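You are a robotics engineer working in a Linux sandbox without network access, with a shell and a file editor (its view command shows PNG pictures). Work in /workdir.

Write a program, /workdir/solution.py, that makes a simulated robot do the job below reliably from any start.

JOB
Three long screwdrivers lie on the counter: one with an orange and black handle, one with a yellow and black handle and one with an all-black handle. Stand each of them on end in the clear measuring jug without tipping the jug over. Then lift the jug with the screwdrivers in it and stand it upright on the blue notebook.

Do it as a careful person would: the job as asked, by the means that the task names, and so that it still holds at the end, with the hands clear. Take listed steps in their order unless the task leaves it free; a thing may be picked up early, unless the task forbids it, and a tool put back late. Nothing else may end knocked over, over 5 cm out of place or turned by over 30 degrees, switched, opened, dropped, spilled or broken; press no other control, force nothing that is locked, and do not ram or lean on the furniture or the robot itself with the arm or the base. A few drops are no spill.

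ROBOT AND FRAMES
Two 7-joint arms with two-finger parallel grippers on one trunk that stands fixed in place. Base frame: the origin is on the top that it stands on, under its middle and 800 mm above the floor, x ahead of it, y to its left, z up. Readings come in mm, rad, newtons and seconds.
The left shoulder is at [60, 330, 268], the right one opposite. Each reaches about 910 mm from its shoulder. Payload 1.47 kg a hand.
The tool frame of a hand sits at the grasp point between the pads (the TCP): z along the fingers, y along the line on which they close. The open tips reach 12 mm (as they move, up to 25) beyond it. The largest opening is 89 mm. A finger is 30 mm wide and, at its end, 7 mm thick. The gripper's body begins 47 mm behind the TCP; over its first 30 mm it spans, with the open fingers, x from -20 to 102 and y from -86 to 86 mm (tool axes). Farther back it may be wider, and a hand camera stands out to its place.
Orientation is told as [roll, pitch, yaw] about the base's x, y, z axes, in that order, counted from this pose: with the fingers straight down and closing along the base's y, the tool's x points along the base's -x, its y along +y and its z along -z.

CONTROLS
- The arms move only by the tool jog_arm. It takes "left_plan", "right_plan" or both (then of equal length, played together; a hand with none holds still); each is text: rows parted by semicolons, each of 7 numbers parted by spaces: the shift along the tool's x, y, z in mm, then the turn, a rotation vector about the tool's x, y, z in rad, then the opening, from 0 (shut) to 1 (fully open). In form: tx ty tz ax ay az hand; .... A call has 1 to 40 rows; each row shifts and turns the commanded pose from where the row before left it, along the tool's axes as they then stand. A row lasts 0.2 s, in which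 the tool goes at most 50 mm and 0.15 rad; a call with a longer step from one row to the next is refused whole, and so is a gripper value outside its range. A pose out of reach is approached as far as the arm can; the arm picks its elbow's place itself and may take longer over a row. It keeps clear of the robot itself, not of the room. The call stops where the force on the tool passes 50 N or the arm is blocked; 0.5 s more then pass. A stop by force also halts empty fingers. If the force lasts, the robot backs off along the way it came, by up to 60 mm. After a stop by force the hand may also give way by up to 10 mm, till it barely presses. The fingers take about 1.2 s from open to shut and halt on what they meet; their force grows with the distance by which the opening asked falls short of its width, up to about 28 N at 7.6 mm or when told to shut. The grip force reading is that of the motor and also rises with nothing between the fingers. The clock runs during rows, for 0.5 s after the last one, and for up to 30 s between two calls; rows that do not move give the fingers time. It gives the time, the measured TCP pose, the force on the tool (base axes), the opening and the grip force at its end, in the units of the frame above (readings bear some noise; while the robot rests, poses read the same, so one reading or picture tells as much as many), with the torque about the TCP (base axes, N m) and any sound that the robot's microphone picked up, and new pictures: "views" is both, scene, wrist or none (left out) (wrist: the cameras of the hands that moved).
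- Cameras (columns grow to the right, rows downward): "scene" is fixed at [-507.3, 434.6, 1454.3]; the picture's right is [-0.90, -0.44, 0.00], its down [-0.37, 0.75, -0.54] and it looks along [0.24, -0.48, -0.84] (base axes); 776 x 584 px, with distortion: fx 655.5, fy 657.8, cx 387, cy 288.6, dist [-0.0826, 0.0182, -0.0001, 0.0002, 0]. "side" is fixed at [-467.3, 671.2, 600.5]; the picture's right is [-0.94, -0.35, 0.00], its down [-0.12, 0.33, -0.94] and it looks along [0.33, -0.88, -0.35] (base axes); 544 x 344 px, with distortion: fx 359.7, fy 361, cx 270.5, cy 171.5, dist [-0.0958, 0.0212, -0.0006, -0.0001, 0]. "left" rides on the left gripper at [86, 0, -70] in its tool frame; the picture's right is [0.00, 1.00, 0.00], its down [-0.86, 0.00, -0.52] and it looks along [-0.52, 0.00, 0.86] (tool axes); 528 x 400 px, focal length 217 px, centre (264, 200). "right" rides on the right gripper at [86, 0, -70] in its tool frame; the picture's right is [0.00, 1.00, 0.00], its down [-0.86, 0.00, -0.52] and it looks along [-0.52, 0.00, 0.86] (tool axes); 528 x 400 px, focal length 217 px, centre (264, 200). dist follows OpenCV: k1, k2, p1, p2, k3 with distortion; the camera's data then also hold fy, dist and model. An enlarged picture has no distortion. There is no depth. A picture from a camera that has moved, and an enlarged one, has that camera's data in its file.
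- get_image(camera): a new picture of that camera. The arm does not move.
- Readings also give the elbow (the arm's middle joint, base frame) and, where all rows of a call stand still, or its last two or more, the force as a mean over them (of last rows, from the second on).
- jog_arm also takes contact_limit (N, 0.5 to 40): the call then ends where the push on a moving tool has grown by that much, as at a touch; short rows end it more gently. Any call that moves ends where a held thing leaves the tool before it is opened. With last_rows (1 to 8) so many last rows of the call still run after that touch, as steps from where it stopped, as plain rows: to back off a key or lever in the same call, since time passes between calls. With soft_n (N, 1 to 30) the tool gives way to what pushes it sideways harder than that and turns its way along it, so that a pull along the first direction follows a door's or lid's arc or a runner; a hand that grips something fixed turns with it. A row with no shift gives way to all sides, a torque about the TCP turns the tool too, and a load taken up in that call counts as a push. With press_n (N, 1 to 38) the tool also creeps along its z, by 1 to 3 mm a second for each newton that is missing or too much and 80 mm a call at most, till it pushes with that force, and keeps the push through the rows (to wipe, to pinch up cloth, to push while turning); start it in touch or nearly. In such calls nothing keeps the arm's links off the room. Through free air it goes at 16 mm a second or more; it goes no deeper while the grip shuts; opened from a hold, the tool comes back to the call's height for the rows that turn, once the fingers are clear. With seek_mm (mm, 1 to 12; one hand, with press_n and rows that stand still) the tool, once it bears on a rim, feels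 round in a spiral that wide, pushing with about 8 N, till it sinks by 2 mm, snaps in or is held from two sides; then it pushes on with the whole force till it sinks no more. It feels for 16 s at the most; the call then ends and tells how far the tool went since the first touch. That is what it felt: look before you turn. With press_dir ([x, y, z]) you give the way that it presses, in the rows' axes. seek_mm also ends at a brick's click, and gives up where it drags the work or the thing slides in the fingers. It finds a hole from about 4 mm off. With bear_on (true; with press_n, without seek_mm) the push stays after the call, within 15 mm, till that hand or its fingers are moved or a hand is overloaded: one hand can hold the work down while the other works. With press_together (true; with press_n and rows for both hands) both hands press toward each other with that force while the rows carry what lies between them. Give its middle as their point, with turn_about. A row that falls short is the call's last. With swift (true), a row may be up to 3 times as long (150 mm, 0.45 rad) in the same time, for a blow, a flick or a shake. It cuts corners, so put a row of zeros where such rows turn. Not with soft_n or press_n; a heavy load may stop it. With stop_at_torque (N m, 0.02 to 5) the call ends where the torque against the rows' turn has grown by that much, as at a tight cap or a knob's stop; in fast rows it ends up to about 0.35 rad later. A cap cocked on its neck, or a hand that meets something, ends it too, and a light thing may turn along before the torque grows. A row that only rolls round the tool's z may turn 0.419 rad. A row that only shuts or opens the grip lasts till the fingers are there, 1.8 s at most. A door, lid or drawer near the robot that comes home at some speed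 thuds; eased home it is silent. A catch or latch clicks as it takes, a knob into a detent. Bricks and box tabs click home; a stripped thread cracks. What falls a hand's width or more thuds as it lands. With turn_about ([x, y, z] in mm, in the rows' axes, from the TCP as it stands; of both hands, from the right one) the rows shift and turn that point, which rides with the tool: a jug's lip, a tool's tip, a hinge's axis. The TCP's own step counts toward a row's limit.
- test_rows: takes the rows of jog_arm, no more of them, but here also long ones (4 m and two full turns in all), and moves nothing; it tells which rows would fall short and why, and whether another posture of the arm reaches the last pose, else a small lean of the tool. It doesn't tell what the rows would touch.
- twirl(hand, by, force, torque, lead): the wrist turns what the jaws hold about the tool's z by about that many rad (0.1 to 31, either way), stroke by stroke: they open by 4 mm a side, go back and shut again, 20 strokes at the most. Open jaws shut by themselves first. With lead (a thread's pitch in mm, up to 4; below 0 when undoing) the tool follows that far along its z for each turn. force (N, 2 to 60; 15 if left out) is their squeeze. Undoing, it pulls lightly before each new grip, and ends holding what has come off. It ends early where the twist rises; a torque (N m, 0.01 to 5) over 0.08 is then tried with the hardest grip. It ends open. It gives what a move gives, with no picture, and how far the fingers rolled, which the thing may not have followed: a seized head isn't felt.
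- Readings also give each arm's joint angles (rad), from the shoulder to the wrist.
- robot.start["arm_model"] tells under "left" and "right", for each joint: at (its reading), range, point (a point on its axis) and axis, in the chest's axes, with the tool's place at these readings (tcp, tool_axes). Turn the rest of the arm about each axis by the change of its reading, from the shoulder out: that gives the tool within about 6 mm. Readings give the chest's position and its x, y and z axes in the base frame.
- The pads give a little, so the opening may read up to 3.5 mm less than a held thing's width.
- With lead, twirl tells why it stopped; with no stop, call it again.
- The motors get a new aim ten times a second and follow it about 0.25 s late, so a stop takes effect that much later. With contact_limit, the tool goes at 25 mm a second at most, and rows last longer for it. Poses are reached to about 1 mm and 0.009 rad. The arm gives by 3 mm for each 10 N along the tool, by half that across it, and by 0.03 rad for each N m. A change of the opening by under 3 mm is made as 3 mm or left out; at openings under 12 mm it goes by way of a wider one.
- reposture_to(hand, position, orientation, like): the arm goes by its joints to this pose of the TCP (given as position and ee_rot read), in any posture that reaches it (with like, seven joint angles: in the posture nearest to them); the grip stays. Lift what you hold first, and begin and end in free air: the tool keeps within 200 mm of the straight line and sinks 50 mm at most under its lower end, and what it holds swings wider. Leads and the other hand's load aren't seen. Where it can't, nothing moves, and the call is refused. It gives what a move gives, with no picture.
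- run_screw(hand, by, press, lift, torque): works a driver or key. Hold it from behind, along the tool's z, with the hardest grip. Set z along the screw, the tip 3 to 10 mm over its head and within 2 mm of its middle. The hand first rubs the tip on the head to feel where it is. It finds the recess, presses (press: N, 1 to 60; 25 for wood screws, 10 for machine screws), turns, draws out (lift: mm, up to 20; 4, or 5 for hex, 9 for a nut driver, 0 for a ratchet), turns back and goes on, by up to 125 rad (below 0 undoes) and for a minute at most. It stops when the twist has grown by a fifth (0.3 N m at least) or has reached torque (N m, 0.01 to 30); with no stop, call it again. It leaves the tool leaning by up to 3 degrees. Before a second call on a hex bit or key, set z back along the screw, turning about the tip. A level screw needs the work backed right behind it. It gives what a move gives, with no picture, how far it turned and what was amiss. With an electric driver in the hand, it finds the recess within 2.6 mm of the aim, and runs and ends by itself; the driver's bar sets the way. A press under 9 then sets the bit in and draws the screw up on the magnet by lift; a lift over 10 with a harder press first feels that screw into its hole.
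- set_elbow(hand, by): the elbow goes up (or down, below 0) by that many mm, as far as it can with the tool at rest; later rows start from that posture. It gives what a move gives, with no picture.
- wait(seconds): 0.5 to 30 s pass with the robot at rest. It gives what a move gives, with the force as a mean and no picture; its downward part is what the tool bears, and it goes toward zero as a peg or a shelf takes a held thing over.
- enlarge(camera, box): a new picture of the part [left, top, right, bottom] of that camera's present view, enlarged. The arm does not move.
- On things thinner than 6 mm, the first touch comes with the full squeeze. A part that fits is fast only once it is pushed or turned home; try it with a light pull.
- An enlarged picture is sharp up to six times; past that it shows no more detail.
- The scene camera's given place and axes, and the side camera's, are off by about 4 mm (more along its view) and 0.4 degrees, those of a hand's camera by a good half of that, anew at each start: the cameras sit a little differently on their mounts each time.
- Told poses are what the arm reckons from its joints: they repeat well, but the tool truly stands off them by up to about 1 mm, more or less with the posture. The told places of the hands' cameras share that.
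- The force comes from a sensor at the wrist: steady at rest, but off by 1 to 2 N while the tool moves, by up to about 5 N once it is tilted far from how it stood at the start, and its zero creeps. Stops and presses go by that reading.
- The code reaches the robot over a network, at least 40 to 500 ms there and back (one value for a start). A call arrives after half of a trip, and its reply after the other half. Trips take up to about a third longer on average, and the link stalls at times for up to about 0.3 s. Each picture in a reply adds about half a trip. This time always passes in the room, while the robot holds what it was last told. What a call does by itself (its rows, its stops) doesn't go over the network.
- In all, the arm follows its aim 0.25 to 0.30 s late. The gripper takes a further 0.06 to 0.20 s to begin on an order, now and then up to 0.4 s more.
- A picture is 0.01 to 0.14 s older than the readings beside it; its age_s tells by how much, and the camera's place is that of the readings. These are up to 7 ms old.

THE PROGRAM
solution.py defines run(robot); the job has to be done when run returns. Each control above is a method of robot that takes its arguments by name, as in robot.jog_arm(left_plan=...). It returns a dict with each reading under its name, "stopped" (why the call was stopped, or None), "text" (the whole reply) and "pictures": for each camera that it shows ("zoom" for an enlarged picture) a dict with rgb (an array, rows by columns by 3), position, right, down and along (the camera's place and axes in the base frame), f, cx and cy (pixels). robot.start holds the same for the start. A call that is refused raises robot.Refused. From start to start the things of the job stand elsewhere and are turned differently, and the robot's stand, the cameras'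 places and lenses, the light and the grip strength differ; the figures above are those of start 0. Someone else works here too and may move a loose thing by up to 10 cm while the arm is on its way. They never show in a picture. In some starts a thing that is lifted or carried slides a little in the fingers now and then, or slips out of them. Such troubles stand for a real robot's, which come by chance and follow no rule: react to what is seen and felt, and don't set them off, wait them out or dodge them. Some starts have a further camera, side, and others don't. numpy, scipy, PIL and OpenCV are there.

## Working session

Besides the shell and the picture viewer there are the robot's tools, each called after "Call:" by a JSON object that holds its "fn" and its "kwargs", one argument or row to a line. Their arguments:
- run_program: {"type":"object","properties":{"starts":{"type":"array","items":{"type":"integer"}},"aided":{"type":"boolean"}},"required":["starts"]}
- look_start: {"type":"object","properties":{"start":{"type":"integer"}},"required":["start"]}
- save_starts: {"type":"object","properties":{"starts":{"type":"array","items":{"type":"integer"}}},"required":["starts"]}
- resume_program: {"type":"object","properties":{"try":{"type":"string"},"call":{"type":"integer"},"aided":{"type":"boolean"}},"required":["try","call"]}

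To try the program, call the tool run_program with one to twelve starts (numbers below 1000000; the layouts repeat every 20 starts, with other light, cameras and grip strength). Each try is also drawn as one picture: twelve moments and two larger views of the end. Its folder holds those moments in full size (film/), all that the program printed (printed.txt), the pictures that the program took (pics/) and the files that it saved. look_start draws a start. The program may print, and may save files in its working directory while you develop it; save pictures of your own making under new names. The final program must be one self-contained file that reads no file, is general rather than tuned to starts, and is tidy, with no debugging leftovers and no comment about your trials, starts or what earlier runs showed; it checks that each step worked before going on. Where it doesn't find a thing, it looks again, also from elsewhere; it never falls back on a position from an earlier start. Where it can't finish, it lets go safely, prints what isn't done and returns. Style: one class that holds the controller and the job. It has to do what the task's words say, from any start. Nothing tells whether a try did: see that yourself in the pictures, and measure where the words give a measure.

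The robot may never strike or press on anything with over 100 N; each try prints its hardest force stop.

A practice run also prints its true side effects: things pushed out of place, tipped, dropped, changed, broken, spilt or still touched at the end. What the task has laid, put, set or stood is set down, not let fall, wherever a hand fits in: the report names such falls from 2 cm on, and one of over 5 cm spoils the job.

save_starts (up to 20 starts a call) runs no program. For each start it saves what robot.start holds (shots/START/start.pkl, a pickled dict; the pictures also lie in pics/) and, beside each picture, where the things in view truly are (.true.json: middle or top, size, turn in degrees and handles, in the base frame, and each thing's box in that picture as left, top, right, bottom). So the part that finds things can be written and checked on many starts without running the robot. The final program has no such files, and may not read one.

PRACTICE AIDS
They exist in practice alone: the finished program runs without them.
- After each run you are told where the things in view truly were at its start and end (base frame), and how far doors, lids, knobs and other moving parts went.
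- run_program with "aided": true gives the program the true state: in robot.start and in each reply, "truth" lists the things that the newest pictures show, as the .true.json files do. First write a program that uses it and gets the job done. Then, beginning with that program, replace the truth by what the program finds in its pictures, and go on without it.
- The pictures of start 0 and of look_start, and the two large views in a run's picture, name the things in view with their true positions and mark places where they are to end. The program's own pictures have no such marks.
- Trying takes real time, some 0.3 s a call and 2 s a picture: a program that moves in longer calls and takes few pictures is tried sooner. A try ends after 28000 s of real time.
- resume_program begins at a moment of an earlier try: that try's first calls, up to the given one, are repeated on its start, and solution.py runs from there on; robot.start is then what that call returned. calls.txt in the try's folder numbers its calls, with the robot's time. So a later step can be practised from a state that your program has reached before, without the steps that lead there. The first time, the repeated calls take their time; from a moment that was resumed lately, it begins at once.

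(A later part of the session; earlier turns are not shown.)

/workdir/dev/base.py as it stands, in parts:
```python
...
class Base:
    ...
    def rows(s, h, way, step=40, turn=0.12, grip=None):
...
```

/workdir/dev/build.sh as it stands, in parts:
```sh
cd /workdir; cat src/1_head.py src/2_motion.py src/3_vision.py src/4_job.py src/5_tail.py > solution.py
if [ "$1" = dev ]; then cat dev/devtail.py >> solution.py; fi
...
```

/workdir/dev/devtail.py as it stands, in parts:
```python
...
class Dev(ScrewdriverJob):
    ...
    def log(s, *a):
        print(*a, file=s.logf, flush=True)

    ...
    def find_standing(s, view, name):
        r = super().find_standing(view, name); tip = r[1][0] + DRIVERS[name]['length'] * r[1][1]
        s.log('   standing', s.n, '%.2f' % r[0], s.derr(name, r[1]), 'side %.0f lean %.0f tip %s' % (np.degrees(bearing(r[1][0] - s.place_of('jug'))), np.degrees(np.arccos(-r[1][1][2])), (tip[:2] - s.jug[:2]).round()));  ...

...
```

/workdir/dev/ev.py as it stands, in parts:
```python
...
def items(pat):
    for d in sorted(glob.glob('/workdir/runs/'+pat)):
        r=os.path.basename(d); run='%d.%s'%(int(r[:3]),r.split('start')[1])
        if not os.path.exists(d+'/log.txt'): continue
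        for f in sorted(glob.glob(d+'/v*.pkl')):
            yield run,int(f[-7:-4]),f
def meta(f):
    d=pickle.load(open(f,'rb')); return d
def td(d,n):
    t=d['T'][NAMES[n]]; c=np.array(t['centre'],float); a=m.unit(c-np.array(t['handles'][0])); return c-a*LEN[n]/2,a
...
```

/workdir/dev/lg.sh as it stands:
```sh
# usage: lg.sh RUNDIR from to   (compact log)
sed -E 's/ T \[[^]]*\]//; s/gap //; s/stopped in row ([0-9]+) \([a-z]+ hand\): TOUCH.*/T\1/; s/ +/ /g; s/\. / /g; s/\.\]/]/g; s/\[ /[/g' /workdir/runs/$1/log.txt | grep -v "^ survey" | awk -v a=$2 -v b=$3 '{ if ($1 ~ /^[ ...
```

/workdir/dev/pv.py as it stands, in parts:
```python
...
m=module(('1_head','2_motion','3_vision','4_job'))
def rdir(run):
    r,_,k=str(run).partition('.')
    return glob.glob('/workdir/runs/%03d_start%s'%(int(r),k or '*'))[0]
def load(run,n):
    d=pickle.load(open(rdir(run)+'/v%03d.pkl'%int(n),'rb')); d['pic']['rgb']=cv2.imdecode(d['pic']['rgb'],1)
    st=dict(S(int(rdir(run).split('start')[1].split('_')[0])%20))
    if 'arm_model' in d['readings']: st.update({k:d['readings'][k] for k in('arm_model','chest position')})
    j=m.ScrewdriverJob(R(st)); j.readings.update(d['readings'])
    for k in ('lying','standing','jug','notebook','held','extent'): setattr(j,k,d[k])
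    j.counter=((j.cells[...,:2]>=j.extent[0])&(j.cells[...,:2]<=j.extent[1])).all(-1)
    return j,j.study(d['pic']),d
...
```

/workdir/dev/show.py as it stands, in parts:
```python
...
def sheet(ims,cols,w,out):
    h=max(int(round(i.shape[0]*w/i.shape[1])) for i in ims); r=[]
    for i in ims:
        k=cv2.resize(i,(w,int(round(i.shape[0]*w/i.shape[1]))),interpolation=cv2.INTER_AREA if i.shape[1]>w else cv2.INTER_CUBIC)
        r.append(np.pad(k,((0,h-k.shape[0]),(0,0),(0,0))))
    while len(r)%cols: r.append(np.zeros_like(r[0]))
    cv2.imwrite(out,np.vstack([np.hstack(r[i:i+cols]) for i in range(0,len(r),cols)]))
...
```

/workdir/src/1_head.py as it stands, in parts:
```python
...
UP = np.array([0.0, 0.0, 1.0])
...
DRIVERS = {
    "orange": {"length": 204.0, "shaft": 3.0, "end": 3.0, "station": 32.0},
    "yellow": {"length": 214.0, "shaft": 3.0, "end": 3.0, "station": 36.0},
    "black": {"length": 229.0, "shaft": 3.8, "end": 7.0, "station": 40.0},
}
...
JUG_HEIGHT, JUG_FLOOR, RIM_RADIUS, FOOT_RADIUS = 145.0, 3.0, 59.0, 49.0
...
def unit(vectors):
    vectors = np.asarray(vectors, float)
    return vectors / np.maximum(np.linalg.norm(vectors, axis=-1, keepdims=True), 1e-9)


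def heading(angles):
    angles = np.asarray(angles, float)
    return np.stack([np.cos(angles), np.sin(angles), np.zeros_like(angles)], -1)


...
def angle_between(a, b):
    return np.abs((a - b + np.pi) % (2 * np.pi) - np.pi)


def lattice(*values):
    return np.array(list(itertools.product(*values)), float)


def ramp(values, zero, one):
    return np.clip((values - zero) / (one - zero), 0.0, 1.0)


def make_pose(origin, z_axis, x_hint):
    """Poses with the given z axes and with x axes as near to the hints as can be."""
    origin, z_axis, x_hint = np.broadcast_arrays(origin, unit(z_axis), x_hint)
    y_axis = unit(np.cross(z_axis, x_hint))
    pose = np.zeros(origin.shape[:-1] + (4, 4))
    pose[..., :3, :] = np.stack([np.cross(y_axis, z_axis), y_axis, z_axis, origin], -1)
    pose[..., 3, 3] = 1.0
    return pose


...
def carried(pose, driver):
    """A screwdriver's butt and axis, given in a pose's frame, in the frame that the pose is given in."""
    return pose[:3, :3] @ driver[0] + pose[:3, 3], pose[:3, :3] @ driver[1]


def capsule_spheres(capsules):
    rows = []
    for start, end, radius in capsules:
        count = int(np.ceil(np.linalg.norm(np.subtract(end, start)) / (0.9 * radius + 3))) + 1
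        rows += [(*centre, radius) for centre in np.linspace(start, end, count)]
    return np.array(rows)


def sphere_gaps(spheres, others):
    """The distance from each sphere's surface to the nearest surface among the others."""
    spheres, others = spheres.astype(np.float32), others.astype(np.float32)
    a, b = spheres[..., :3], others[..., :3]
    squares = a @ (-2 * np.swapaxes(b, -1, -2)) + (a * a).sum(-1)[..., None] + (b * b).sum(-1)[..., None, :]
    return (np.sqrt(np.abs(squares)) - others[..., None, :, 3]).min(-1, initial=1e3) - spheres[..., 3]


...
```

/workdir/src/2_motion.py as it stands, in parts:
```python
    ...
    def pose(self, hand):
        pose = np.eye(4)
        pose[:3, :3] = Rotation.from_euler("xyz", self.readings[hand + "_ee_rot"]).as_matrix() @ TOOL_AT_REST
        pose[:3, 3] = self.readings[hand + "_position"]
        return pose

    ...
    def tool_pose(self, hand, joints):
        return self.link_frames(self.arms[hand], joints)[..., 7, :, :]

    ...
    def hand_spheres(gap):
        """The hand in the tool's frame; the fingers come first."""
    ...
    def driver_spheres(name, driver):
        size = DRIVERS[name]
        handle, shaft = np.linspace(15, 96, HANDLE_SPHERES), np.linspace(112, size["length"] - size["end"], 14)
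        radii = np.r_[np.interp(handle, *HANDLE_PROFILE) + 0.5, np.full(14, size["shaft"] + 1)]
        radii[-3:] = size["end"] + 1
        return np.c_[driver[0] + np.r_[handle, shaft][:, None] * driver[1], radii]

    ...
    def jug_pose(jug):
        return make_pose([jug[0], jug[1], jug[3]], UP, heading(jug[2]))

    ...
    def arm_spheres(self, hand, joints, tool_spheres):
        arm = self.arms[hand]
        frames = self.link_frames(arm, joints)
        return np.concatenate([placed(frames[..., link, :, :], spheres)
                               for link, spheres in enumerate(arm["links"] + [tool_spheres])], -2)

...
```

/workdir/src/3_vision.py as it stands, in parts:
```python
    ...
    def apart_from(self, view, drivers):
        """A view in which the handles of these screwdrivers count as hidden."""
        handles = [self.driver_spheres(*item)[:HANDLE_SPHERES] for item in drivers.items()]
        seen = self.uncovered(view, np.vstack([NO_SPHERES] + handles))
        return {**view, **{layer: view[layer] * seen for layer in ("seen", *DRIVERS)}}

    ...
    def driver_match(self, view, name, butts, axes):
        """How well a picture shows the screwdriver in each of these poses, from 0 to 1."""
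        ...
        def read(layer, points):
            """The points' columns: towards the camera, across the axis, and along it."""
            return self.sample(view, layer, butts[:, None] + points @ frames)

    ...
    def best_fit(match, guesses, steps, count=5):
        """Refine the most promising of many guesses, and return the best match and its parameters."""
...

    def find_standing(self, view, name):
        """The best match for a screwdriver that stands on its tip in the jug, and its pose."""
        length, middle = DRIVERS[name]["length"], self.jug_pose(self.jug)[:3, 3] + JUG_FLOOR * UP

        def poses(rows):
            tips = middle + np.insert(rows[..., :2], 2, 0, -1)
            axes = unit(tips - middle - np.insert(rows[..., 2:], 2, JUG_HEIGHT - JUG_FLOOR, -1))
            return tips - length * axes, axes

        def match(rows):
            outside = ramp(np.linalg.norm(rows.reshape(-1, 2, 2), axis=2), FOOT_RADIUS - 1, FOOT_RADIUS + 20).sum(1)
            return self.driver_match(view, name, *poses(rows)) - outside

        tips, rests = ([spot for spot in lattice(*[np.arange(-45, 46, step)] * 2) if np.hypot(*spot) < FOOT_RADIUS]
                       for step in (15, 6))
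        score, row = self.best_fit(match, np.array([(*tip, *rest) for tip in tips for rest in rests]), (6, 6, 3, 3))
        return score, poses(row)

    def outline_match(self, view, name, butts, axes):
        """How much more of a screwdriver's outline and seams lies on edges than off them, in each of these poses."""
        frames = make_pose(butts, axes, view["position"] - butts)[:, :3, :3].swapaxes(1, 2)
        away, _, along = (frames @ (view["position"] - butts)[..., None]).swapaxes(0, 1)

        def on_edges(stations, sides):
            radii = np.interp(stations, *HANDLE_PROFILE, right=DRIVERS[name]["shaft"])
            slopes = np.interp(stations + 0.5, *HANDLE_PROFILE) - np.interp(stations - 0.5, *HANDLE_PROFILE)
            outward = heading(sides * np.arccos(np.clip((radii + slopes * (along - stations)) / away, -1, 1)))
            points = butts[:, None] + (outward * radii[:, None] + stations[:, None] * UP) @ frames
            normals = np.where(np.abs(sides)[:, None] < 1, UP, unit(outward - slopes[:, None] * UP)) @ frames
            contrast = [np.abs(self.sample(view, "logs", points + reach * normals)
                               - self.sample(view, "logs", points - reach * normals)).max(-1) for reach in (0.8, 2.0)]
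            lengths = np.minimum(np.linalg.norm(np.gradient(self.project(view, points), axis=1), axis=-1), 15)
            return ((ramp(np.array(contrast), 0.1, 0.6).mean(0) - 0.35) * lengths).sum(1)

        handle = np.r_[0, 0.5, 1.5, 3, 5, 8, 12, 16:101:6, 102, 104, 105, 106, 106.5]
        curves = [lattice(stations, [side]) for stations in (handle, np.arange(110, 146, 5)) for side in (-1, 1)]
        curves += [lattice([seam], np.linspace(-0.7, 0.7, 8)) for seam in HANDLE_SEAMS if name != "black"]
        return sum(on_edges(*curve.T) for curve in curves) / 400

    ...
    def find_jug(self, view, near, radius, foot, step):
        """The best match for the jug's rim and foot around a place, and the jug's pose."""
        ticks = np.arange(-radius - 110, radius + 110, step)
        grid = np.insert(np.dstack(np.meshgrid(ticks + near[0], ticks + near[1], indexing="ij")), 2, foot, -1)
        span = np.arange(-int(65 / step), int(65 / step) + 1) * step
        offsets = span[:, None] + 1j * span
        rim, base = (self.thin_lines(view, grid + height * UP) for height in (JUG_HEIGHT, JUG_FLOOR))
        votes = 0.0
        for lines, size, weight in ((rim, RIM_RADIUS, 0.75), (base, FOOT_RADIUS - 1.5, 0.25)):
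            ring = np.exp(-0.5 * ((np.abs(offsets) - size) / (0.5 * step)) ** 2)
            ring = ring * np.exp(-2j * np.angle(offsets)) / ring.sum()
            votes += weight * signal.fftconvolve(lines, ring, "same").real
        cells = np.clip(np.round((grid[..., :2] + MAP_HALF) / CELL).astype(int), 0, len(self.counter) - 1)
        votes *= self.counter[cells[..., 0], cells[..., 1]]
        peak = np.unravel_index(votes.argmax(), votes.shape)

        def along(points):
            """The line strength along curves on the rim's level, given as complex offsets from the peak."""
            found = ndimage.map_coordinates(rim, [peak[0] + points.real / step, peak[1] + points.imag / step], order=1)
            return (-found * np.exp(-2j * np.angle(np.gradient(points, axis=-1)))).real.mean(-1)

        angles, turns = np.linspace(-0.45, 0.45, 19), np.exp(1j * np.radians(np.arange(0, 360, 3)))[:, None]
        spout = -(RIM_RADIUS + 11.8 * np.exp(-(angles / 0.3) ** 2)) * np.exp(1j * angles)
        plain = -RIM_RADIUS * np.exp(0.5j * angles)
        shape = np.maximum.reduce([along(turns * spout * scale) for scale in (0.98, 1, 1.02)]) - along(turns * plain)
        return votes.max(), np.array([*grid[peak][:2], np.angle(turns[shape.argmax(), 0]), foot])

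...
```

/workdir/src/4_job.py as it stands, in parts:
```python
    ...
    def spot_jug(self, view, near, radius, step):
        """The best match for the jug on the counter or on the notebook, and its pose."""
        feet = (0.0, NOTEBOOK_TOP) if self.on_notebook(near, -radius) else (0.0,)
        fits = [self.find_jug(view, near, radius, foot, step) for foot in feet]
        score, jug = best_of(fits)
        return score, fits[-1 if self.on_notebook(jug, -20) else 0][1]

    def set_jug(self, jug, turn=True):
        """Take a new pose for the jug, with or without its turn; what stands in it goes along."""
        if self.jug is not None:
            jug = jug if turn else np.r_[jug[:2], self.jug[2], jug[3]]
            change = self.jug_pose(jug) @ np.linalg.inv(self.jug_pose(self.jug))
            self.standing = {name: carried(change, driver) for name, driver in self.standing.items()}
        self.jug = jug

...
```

View /workdir/my/a.png

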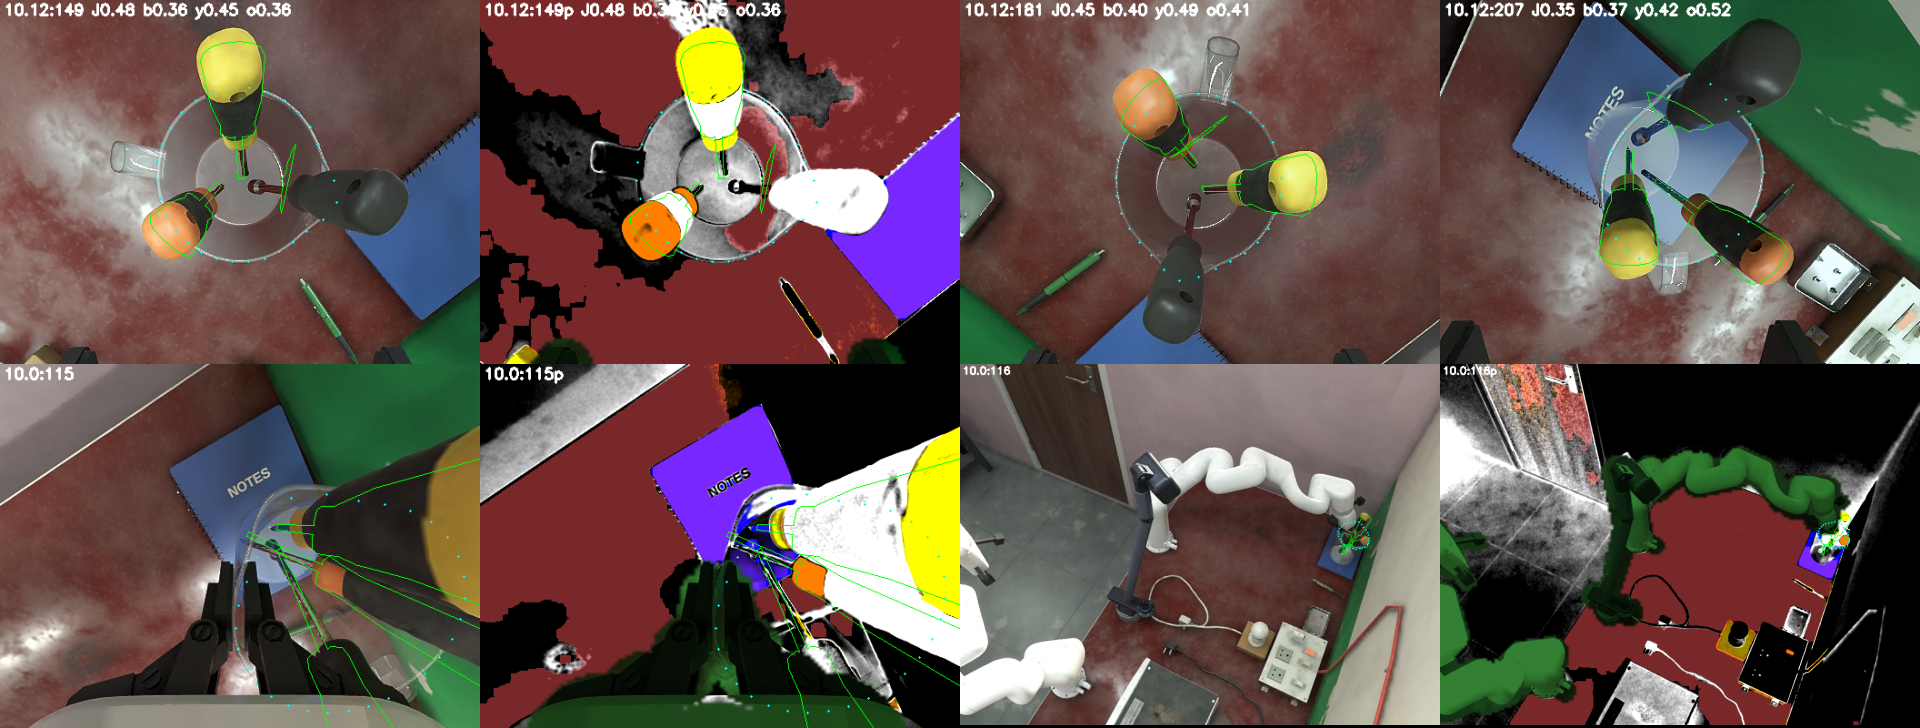

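```bash
cd /workdir/dev; cat > stand.py <<'E'
from ev import *
def cases(pats):
    for pat in pats:
        for run,n,f in items(pat):
            d=meta(f)
            if d['why']==['inspect_jug','close_up'] and d['standing']:
                # truth: the first fresh one from here on
                T={}
                for g in [x for x in sorted(glob.glob(f[:-8]+'v*.pkl')) if n-2<=int(x[-7:-4])<=n+1]:
                    e=meta(g)
                    for nm in m.DRIVERS:
                        if NAMES[nm] in e['fresh']: T[nm]=td(e,nm)
                yield run,n,T
if __name__=='__main__':
    out={}
    for run,n,T in cases(sys.argv[1:]):
        j,v,d=load(run,n); sc,jug=j.spot_jug(v,j.jug,25,1.)
        if sc>.33: j.set_jug(jug)
        found={}; txt=''
        for nm in m.DRIVERS:
            if j.held and j.held[1]==nm: continue
            s,dr=j.find_standing(j.apart_from(v,found),nm)
            there=nm in j.standing and not (nm in T and T[nm][0][2]<100 and nm=='black' and run=='10.3')
            if s>m.SEEN_STANDING: found[nm]=dr
            if not there: out.setdefault((nm,'absent'),[]).append((s,0,0)); k='abs'
            elif nm in T and T[nm][0][2]>100:
                B,A=T[nm]; e=np.linalg.norm(B+30*A-dr[0]-30*dr[1]); t=np.linalg.norm((B+LEN[nm]*A-dr[0]-LEN[nm]*dr[1])[:2]); out.setdefault((nm,'ok' if e<12 else 'off'),[]).append((s,e,t)); k='%.0f/%.0f'%(e,t)
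            else: out.setdefault((nm,'untold'),[]).append((s,0,0)); k='?'
            if (k=='abs')==(s>m.SEEN_STANDING) or (k[0].isdigit() and e>12): txt+=' %s %.2f %s'%(nm,s,k)
        if txt: print(run,n,txt,flush=True)
    q=lambda x: np.percentile(x,[0,10,50,90,100]).round(2)
    for k in sorted(out): x=np.array(out[k]); print(k,len(x),q(x[:,0]),*([q(x[:,1]).round()[2:],q(x[:,2]).round()[2:]] if k[1] in('ok','off') else []))
E
export OMP_NUM_THREADS=1; time python stand.py '010*'
python - <<'E'
from stand import *
for run,n,T in cases(['010_start12']):
    j,v,d=load(run,n); o=[]
    for nm in T:
        if nm in j.standing and T[nm][0][2]>100:
            s,dr=j.find_standing(v,nm); B,A=T[nm]
            o.append('%s true %.2f/%.2f fit %.2f/%.2f'%(nm[0],j.driver_match(v,nm,B[None],A[None])[0],j.outline_match(v,nm,B[None],A[None])[0],s,j.outline_match(v,nm,dr[0][None],dr[1][None])[0]))
    print(n,'f %.0f'%v['f'],' | '.join(o))
E
```

```text
10.12 32  black 0.37 26/33
10.12 63  black 0.38 84/52
10.12 105  black 0.35 93/48
10.12 108  black 0.29 117/44
10.12 137  black 0.33 14/20
10.12 140  black 0.36 24/38
10.12 149  black 0.36 42/34
10.12 165  black 0.39 42/35
10.12 181  black 0.37 44/38
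10.12 204  orange 0.36 17/31 black 0.34 37/35
10.12 207  black 0.37 35/37
10.3 71  yellow 0.49 349/260
10.7 34  orange 0.43 23/19
10.7 91  yellow 0.51 235/5
10.7 155  black 0.43 28/38
('black', 'absent') 9 [0.21 0.21 0.25 0.29 0.32]
('black', 'off') 12 [0.29 0.33 0.36 0.39 0.43] [ 39.  92. 117.] [38. 47. 52.]
('black', 'ok') 5 [0.51 0.51 0.52 0.55 0.55] [5. 5. 5.] [18. 19. 20.]
('orange', 'absent') 3 [0.23 0.23 0.25 0.29 0.3 ]
('orange', 'off') 2 [0.36 0.37 0.39 0.42 0.43] [20. 22. 23.] [25. 30. 31.]
('orange', 'ok') 21 [0.36 0.37 0.55 0.81 0.85] [5. 6. 8.] [12. 19. 42.]
('yellow', 'absent') 3 [0.21 0.21 0.21 0.22 0.23]
('yellow', 'off') 2 [0.49 0.49 0.5  0.51 0.51] [292. 338. 349.] [133. 235. 260.]
('yellow', 'ok') 23 [0.4  0.42 0.49 0.65 0.7 ] [5. 6. 7.] [13. 21. 22.]
32 f 379 b true 0.28/-0.13 fit 0.37/-0.21
63 f 377 y true 0.32/-0.14 fit 0.52/0.26 | b true 0.29/0.03 fit 0.35/-0.18
105 f 382 y true 0.19/-0.10 fit 0.42/0.17 | b true 0.26/-0.01 fit 0.37/-0.25
108 f 391 y true 0.28/-0.16 fit 0.50/-0.02 | b true 0.06/-0.45 fit 0.36/-0.08
137 f 381 o true 0.28/-0.04 fit 0.41/-0.13 | y true 0.33/-0.10 fit 0.48/0.29 | b true 0.27/0.29 fit 0.38/0.12
140 f 391 o true 0.29/0.03 fit 0.42/0.09 | y true 0.47/0.16 fit 0.62/0.42 | b true 0.39/0.44 fit 0.39/-0.17
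149 f 378 o true 0.26/0.06 fit 0.36/0.08 | y true 0.34/-0.04 fit 0.45/0.16 | b true 0.34/0.23 fit 0.34/-0.19
165 f 377 o true 0.25/-0.01 fit 0.37/0.11 | y true 0.41/0.04 fit 0.47/0.11 | b true 0.37/0.19 fit 0.39/-0.24
181 f 378 o true 0.27/-0.09 fit 0.40/0.09 | y true 0.42/0.03 fit 0.49/0.26 | b true 0.29/0.08 fit 0.38/-0.12
204 f 377 o true 0.26/0.07 fit 0.36/0.04 | y true 0.26/-0.09 fit 0.41/-0.04 | b true 0.27/-0.12 fit 0.42/-0.11
207 f 391 o true 0.37/0.14 fit 0.51/0.17 | y true 0.27/0.02 fit 0.46/0.16 | b true 0.42/0.29 fit 0.41/-0.16
real	0m23.788s
user	0m23.406s
sys	0m0.203s
```

```bash
cd /workdir; python - <<'E'
s=open('src/3_vision.py').read()
a=s.index("    def find_standing("); b=s.index("    def outline_match(")
s=s[:a]+'''    def find_standing(self, view, name):
        """The best match for a screwdriver that stands on its tip in the jug and leans on its rim, and its pose."""
        length, middle = DRIVERS[name]["length"], self.jug_pose(self.jug)[:3, 3] + JUG_FLOOR * UP

        def poses(rows):
            """The rows' columns: the tip's place, and the side and the radius at which the axis passes the rim."""
            tips = middle + np.insert(rows[..., :2], 2, 0, -1)
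            axes = unit(tips - middle - heading(rows[..., 2]) * rows[..., 3:] - (JUG_HEIGHT - JUG_FLOOR) * UP)
            return tips - length * axes, axes

        def match(rows):
            odd = ramp(np.linalg.norm(rows[:, :2], axis=1), 46, 66) + 0.3 * ramp(np.abs(rows[:, 3] - 44), 6, 30)
            colours = self.driver_match(view, name, *poses(rows))
            return colours * (1 + self.outline_match(view, name, *poses(rows))) - odd

        tips = [tip for tip in lattice(*[np.r_[-42:43:14]] * 2) if np.hypot(*tip) < 46]
        guesses = np.array([(*tip, *rest) for tip in tips for rest in lattice(np.arange(72) * np.pi / 36, (30, 41, 48))])
        score, row = self.best_fit(match, guesses, (5, 5, 0.05, 2.5))
        return score, poses(row)

'''+s[b:]
open('src/3_vision.py','w').write(s)
E
cd dev; export OMP_NUM_THREADS=1; (python stand.py '010*' > /tmp/s1.txt & python stand.py '006_start1*' '006_start7' > /tmp/s2.txt; wait); cat /tmp/s1.txt; tail -22 /tmp/s2.txt
```

```text
10.12 105  black 0.30 95/47
10.12 108  black 0.27 121/53
10.12 181  black 0.27 10/14
10.3 71  yellow 0.67 348/264
10.7 91  yellow 0.70 235/6
('black', 'absent') 9 [0.13 0.13 0.16 0.24 0.26]
('black', 'off') 2 [0.27 0.27 0.28 0.29 0.3 ] [108. 118. 121.] [50. 53. 53.]
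('black', 'ok') 15 [0.27 0.36 0.54 0.67 0.7 ] [ 7.  9. 10.] [13. 19. 26.]
('orange', 'absent') 3 [0.13 0.13 0.16 0.18 0.19]
('orange', 'ok') 23 [0.4  0.43 0.66 1.   1.07] [3. 5. 8.] [11. 20. 41.]
('yellow', 'absent') 3 [0.12 0.12 0.13 0.13 0.14]
('yellow', 'off') 2 [0.67 0.68 0.69 0.7  0.7 ] [291. 336. 348.] [135. 238. 264.]
('yellow', 'ok') 23 [0.47 0.55 0.65 0.9  0.93] [5. 6. 7.] [10. 18. 21.]
6.10 92  yellow 0.82 247/87
6.19 80  orange 0.82 189/92
6.19 112  orange 0.35 23/81
6.19 154  yellow 0.81 194/46
6.19 183  black 0.29 11/35
('black', 'absent') 5 [0.17 0.17 0.2  0.21 0.22]
('black', 'ok') 13 [0.29 0.56 0.64 0.74 0.75] [ 8. 11. 11.] [11. 21. 35.]
('orange', 'absent') 3 [0.13 0.13 0.14 0.16 0.16]
('orange', 'off') 2 [0.35 0.4  0.59 0.78 0.82] [106. 172. 189.] [86. 91. 92.]
('orange', 'ok') 13 [0.67 0.68 0.75 0.92 1.02] [4. 5. 6.] [ 7. 15. 16.]
('orange', 'untold') 1 [0.67 0.67 0.67 0.67 0.67]
('yellow', 'absent') 7 [0.14 0.14 0.14 0.23 0.24]
('yellow', 'off') 2 [0.81 0.81 0.82 0.82 0.82] [220. 241. 247.] [66. 83. 87.]
('yellow', 'ok') 10 [0.67 0.68 0.78 0.86 0.87] [4. 6. 6.] [10. 14. 16.]
```

```bash
cd /workdir/dev; python - <<'E'
from stand import *
ims=[]
for run,n in (('10.12',105),('10.12',108),('10.12',181),('6.19',183)):
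    j,v,d=load(run,n); ims+=[np.ascontiguousarray(v['rgb'][...,::-1])]
    lg=v['logs']; w=lg[...,0]-lg[...,1]; l=lg.mean(-1); lv=np.median(l[(w>.3)])
    ims+=[np.dstack([v['black']*255]*3).astype(np.uint8)]; print(run,n,'level %.2f'%lv)
sheet(ims,4,480,'/workdir/my/a.png')
E
```

```text
10.12 105 level 4.33
10.12 108 level 4.33
10.12 181 level 4.31
6.19 183 level 4.45
```

View /workdir/my/a.png

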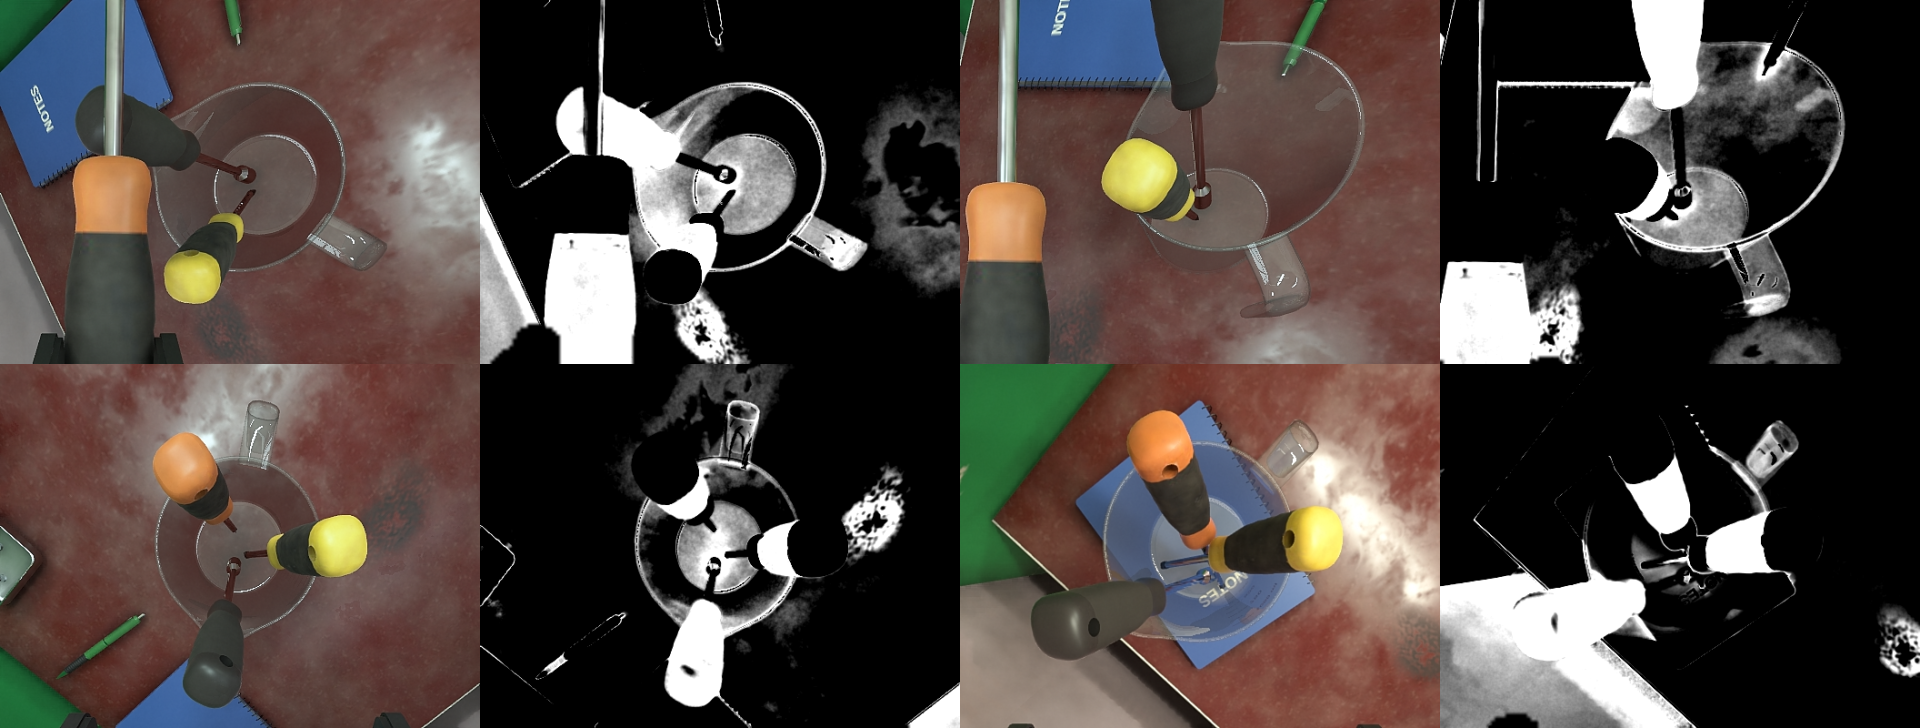

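```bash
cd /workdir; python - <<'E'
s=open('src/3_vision.py').read()
s=s.replace('''            """The rows' columns: the tip's place, and the side and the radius at which the axis passes the rim."""
            tips = middle + np.insert(rows[..., :2], 2, 0, -1)
            axes = unit(tips - middle - heading(rows[..., 2]) * rows[..., 3:] - (JUG_HEIGHT - JUG_FLOOR) * UP)
''','''            """The rows' columns: the tip's place, the side of the rim, and how far inside it the axis passes."""
            tips = middle + np.insert(rows[..., :2], 2, 0, -1)
            radii = rim_radius(angle_between(rows[..., 2:3], self.jug[2] + np.pi)) - rows[..., 3:]
            axes = unit(tips - middle - heading(rows[..., 2]) * radii - (JUG_HEIGHT - JUG_FLOOR) * UP)
''').replace("np.abs(rows[:, 3] - 44), 6, 30)","np.abs(rows[:, 3] - 16), 6, 30)")
s=s.replace("""        guesses = np.array([(*tip, *rest) for tip in tips for rest in lattice(np.arange(72) * np.pi / 36, (30, 41, 48))])
        score, row = self.best_fit(match, guesses, (5, 5, 0.05, 2.5))
""","""        rests = lattice(np.arange(72) * np.pi / 36, (11, 18, 30))
        score, row = self.best_fit(match, np.array([(*tip, *rest) for tip in tips for rest in rests]), (5, 5, 0.05, 2.5))
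""")
s=s.replace("spout = -(RIM_RADIUS + 11.8 * np.exp(-(angles / 0.3) ** 2)) * np.exp(1j * angles)","spout = -rim_radius(angles) * np.exp(1j * angles)")
open('src/3_vision.py','w').write(s)
s=open('src/1_head.py').read()
s=s.replace("def make_pose(","def rim_radius(from_spout):\n    return RIM_RADIUS + 11.8 * np.exp(-(from_spout / 0.3) ** 2)\n\n\ndef make_pose(")
open('src/1_head.py','w').write(s)
E
cd dev; export OMP_NUM_THREADS=1; python stand.py '010*' | grep black; python - <<'E'
from ev import *
import re
def own(j,h,q,sp):
    f=j.arms[h]['first']; S=j.arm_spheres(h,q,sp); nh=len(j.hand_spheres(0))
    g=lambda a,b: m.sphere_gaps(a,b).min().round()
    L=lambda a,b: S[...,f[a]:f[b],:]
    hand=S[...,f[7]:f[7]+nh,:]; load=S[...,f[7]+nh:,:]
    return 'hand-01 %4.0f hand-2 %4.0f hand-3 %4.0f hand-4 %4.0f hand-5 %4.0f l56-01 %4.0f l56-2 %4.0f l4-01 %4.0f'%(g(hand,L(0,2)),g(hand,L(2,3)),g(hand,L(3,4)),g(hand,L(4,5)),g(hand,L(5,6)),g(L(5,7),L(0,2)),g(L(5,7),L(2,3)),g(L(4,5),L(0,2)))+(' load %4.0f mast %4.0f'%(g(load,L(0,6)),g(S[...,f[3]:,:],np.vstack([m.capsule_spheres(m.MAST_CAPSULES)]))) if load.shape[-2] else '')
for run,n0,ns in (('10.7',69,(72,73)),('10.12',80,(82,83,86,87,93)),('10.12',110,(111,))):
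    j,v,d=load(run,n0); h,nm,dr=j.held; sp=np.vstack([j.hand_spheres(33),j.driver_spheres(nm,dr)])
    for l in open(rdir(run)+'/log.txt'):
        if 'REFUSED' in l and int(l.split()[0]) in ns:
            a,b=[np.array(eval(x)) for x in re.findall(r'\[[^]]*\]',l)]; Q=np.linspace(a,b,15); P=j.tool_pose(h,Q)
            print(run,l.split()[0],own(j,h,Q,sp),'z',P[[0,7,14],2,3].round(),'tipz',np.array([m.carried(p,dr)[0][2]+LEN[nm]*m.carried(p,dr)[1][2] for p in P[[0,4,7,11,14]]]).round())
E
sed -n '68,78p' ../runs/010_start7/log.txt | head -0; bash lg.sh 010_start12 80 100 90 | grep -v REFUSED
```

```text
10.12 108  black 0.27 119/52
('black', 'absent') 9 [0.13 0.13 0.16 0.24 0.26]
('black', 'off') 1 [0.27 0.27 0.27 0.27 0.27] [119. 119. 119.] [52. 52. 52.]
('black', 'ok') 16 [0.37 0.5  0.59 0.69 0.82] [ 6.  9. 11.] [10. 14. 16.]
10.7 72 hand-01  401 hand-2  371 hand-3  340 hand-4  171 hand-5   73 l56-01  262 l56-2  186 l4-01  203 load  206 mast  272 z [571. 585. 488.] tipz [643. 720. 716. 630. 522.]
10.7 73 hand-01  401 hand-2  371 hand-3  340 hand-4  171 hand-5   76 l56-01  277 l56-2  193 l4-01  203 load  206 mast  274 z [571. 563. 454.] tipz [643. 692. 681. 601. 505.]
10.12 82 hand-01  235 hand-2  236 hand-3  271 hand-4  139 hand-5   44 l56-01  234 l56-2  182 l4-01  203 load  221 mast   61 z [251. 365. 486.] tipz [257. 261. 267. 287. 314.]
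10.12 83 hand-01  235 hand-2  236 hand-3  271 hand-4  139 hand-5   44 l56-01  234 l56-2  182 l4-01  203 load  220 mast   61 z [251. 425. 617.] tipz [257. 306. 344. 406. 469.]
10.12 86 hand-01  315 hand-2  330 hand-3  349 hand-4  172 hand-5   60 l56-01  249 l56-2  180 l4-01  201 load  219 mast  180 z [358. 320. 213.] tipz [181. 172. 167. 151. 125.]
10.12 87 hand-01  315 hand-2  330 hand-3  349 hand-4  172 hand-5   60 l56-01  252 l56-2  182 l4-01  203 load  220 mast  138 z [358. 552. 726.] tipz [181. 292. 386. 516. 610.]
10.12 93 hand-01  315 hand-2  330 hand-3  349 hand-4  172 hand-5   55 l56-01  252 l56-2  182 l4-01  203 load  219 mast  180 z [358. 405. 325.] tipz [181. 235. 284. 316. 294.]
10.12 111 hand-01  145 hand-2  180 hand-3  232 hand-4  123 hand-5   44 l56-01  155 l56-2  153 l4-01  188 load  221 mast   89 z [288. 350. 417.] tipz [309. 334. 341. 339. 333.]
81 rep l handle_driver/stand_in_jug [393 80 250] 33.2 F [0.9, -0.2, -0.7] dq 0.02 
85 rep l handle_driver/stand_in_jug [556 314 358] 33.2 F [-0.2, -0.9, -0.6] dq 0.01 
SETBACK RuntimeError('the left arm finds no way')
TASK handle_driver orange 88
 plan look_at 40 [0.9, 0.9, 1.0]
 plan look_at 38 [1.9, 1.9, 1.9]
96 rep l inspect/look_at [440 501 330] 32.5 F [-0.2, -0.4, -1.0] dq 0.09 
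 plan look_at 40 [0.7, 0.9, 1.0]
99 rep l inspect/look_at [473 291 321] 32.5 F [-0.3, -0.4, -0.8] dq 0.09 
 plan look_at 40 [0.5, 0.5, 0.6]
```

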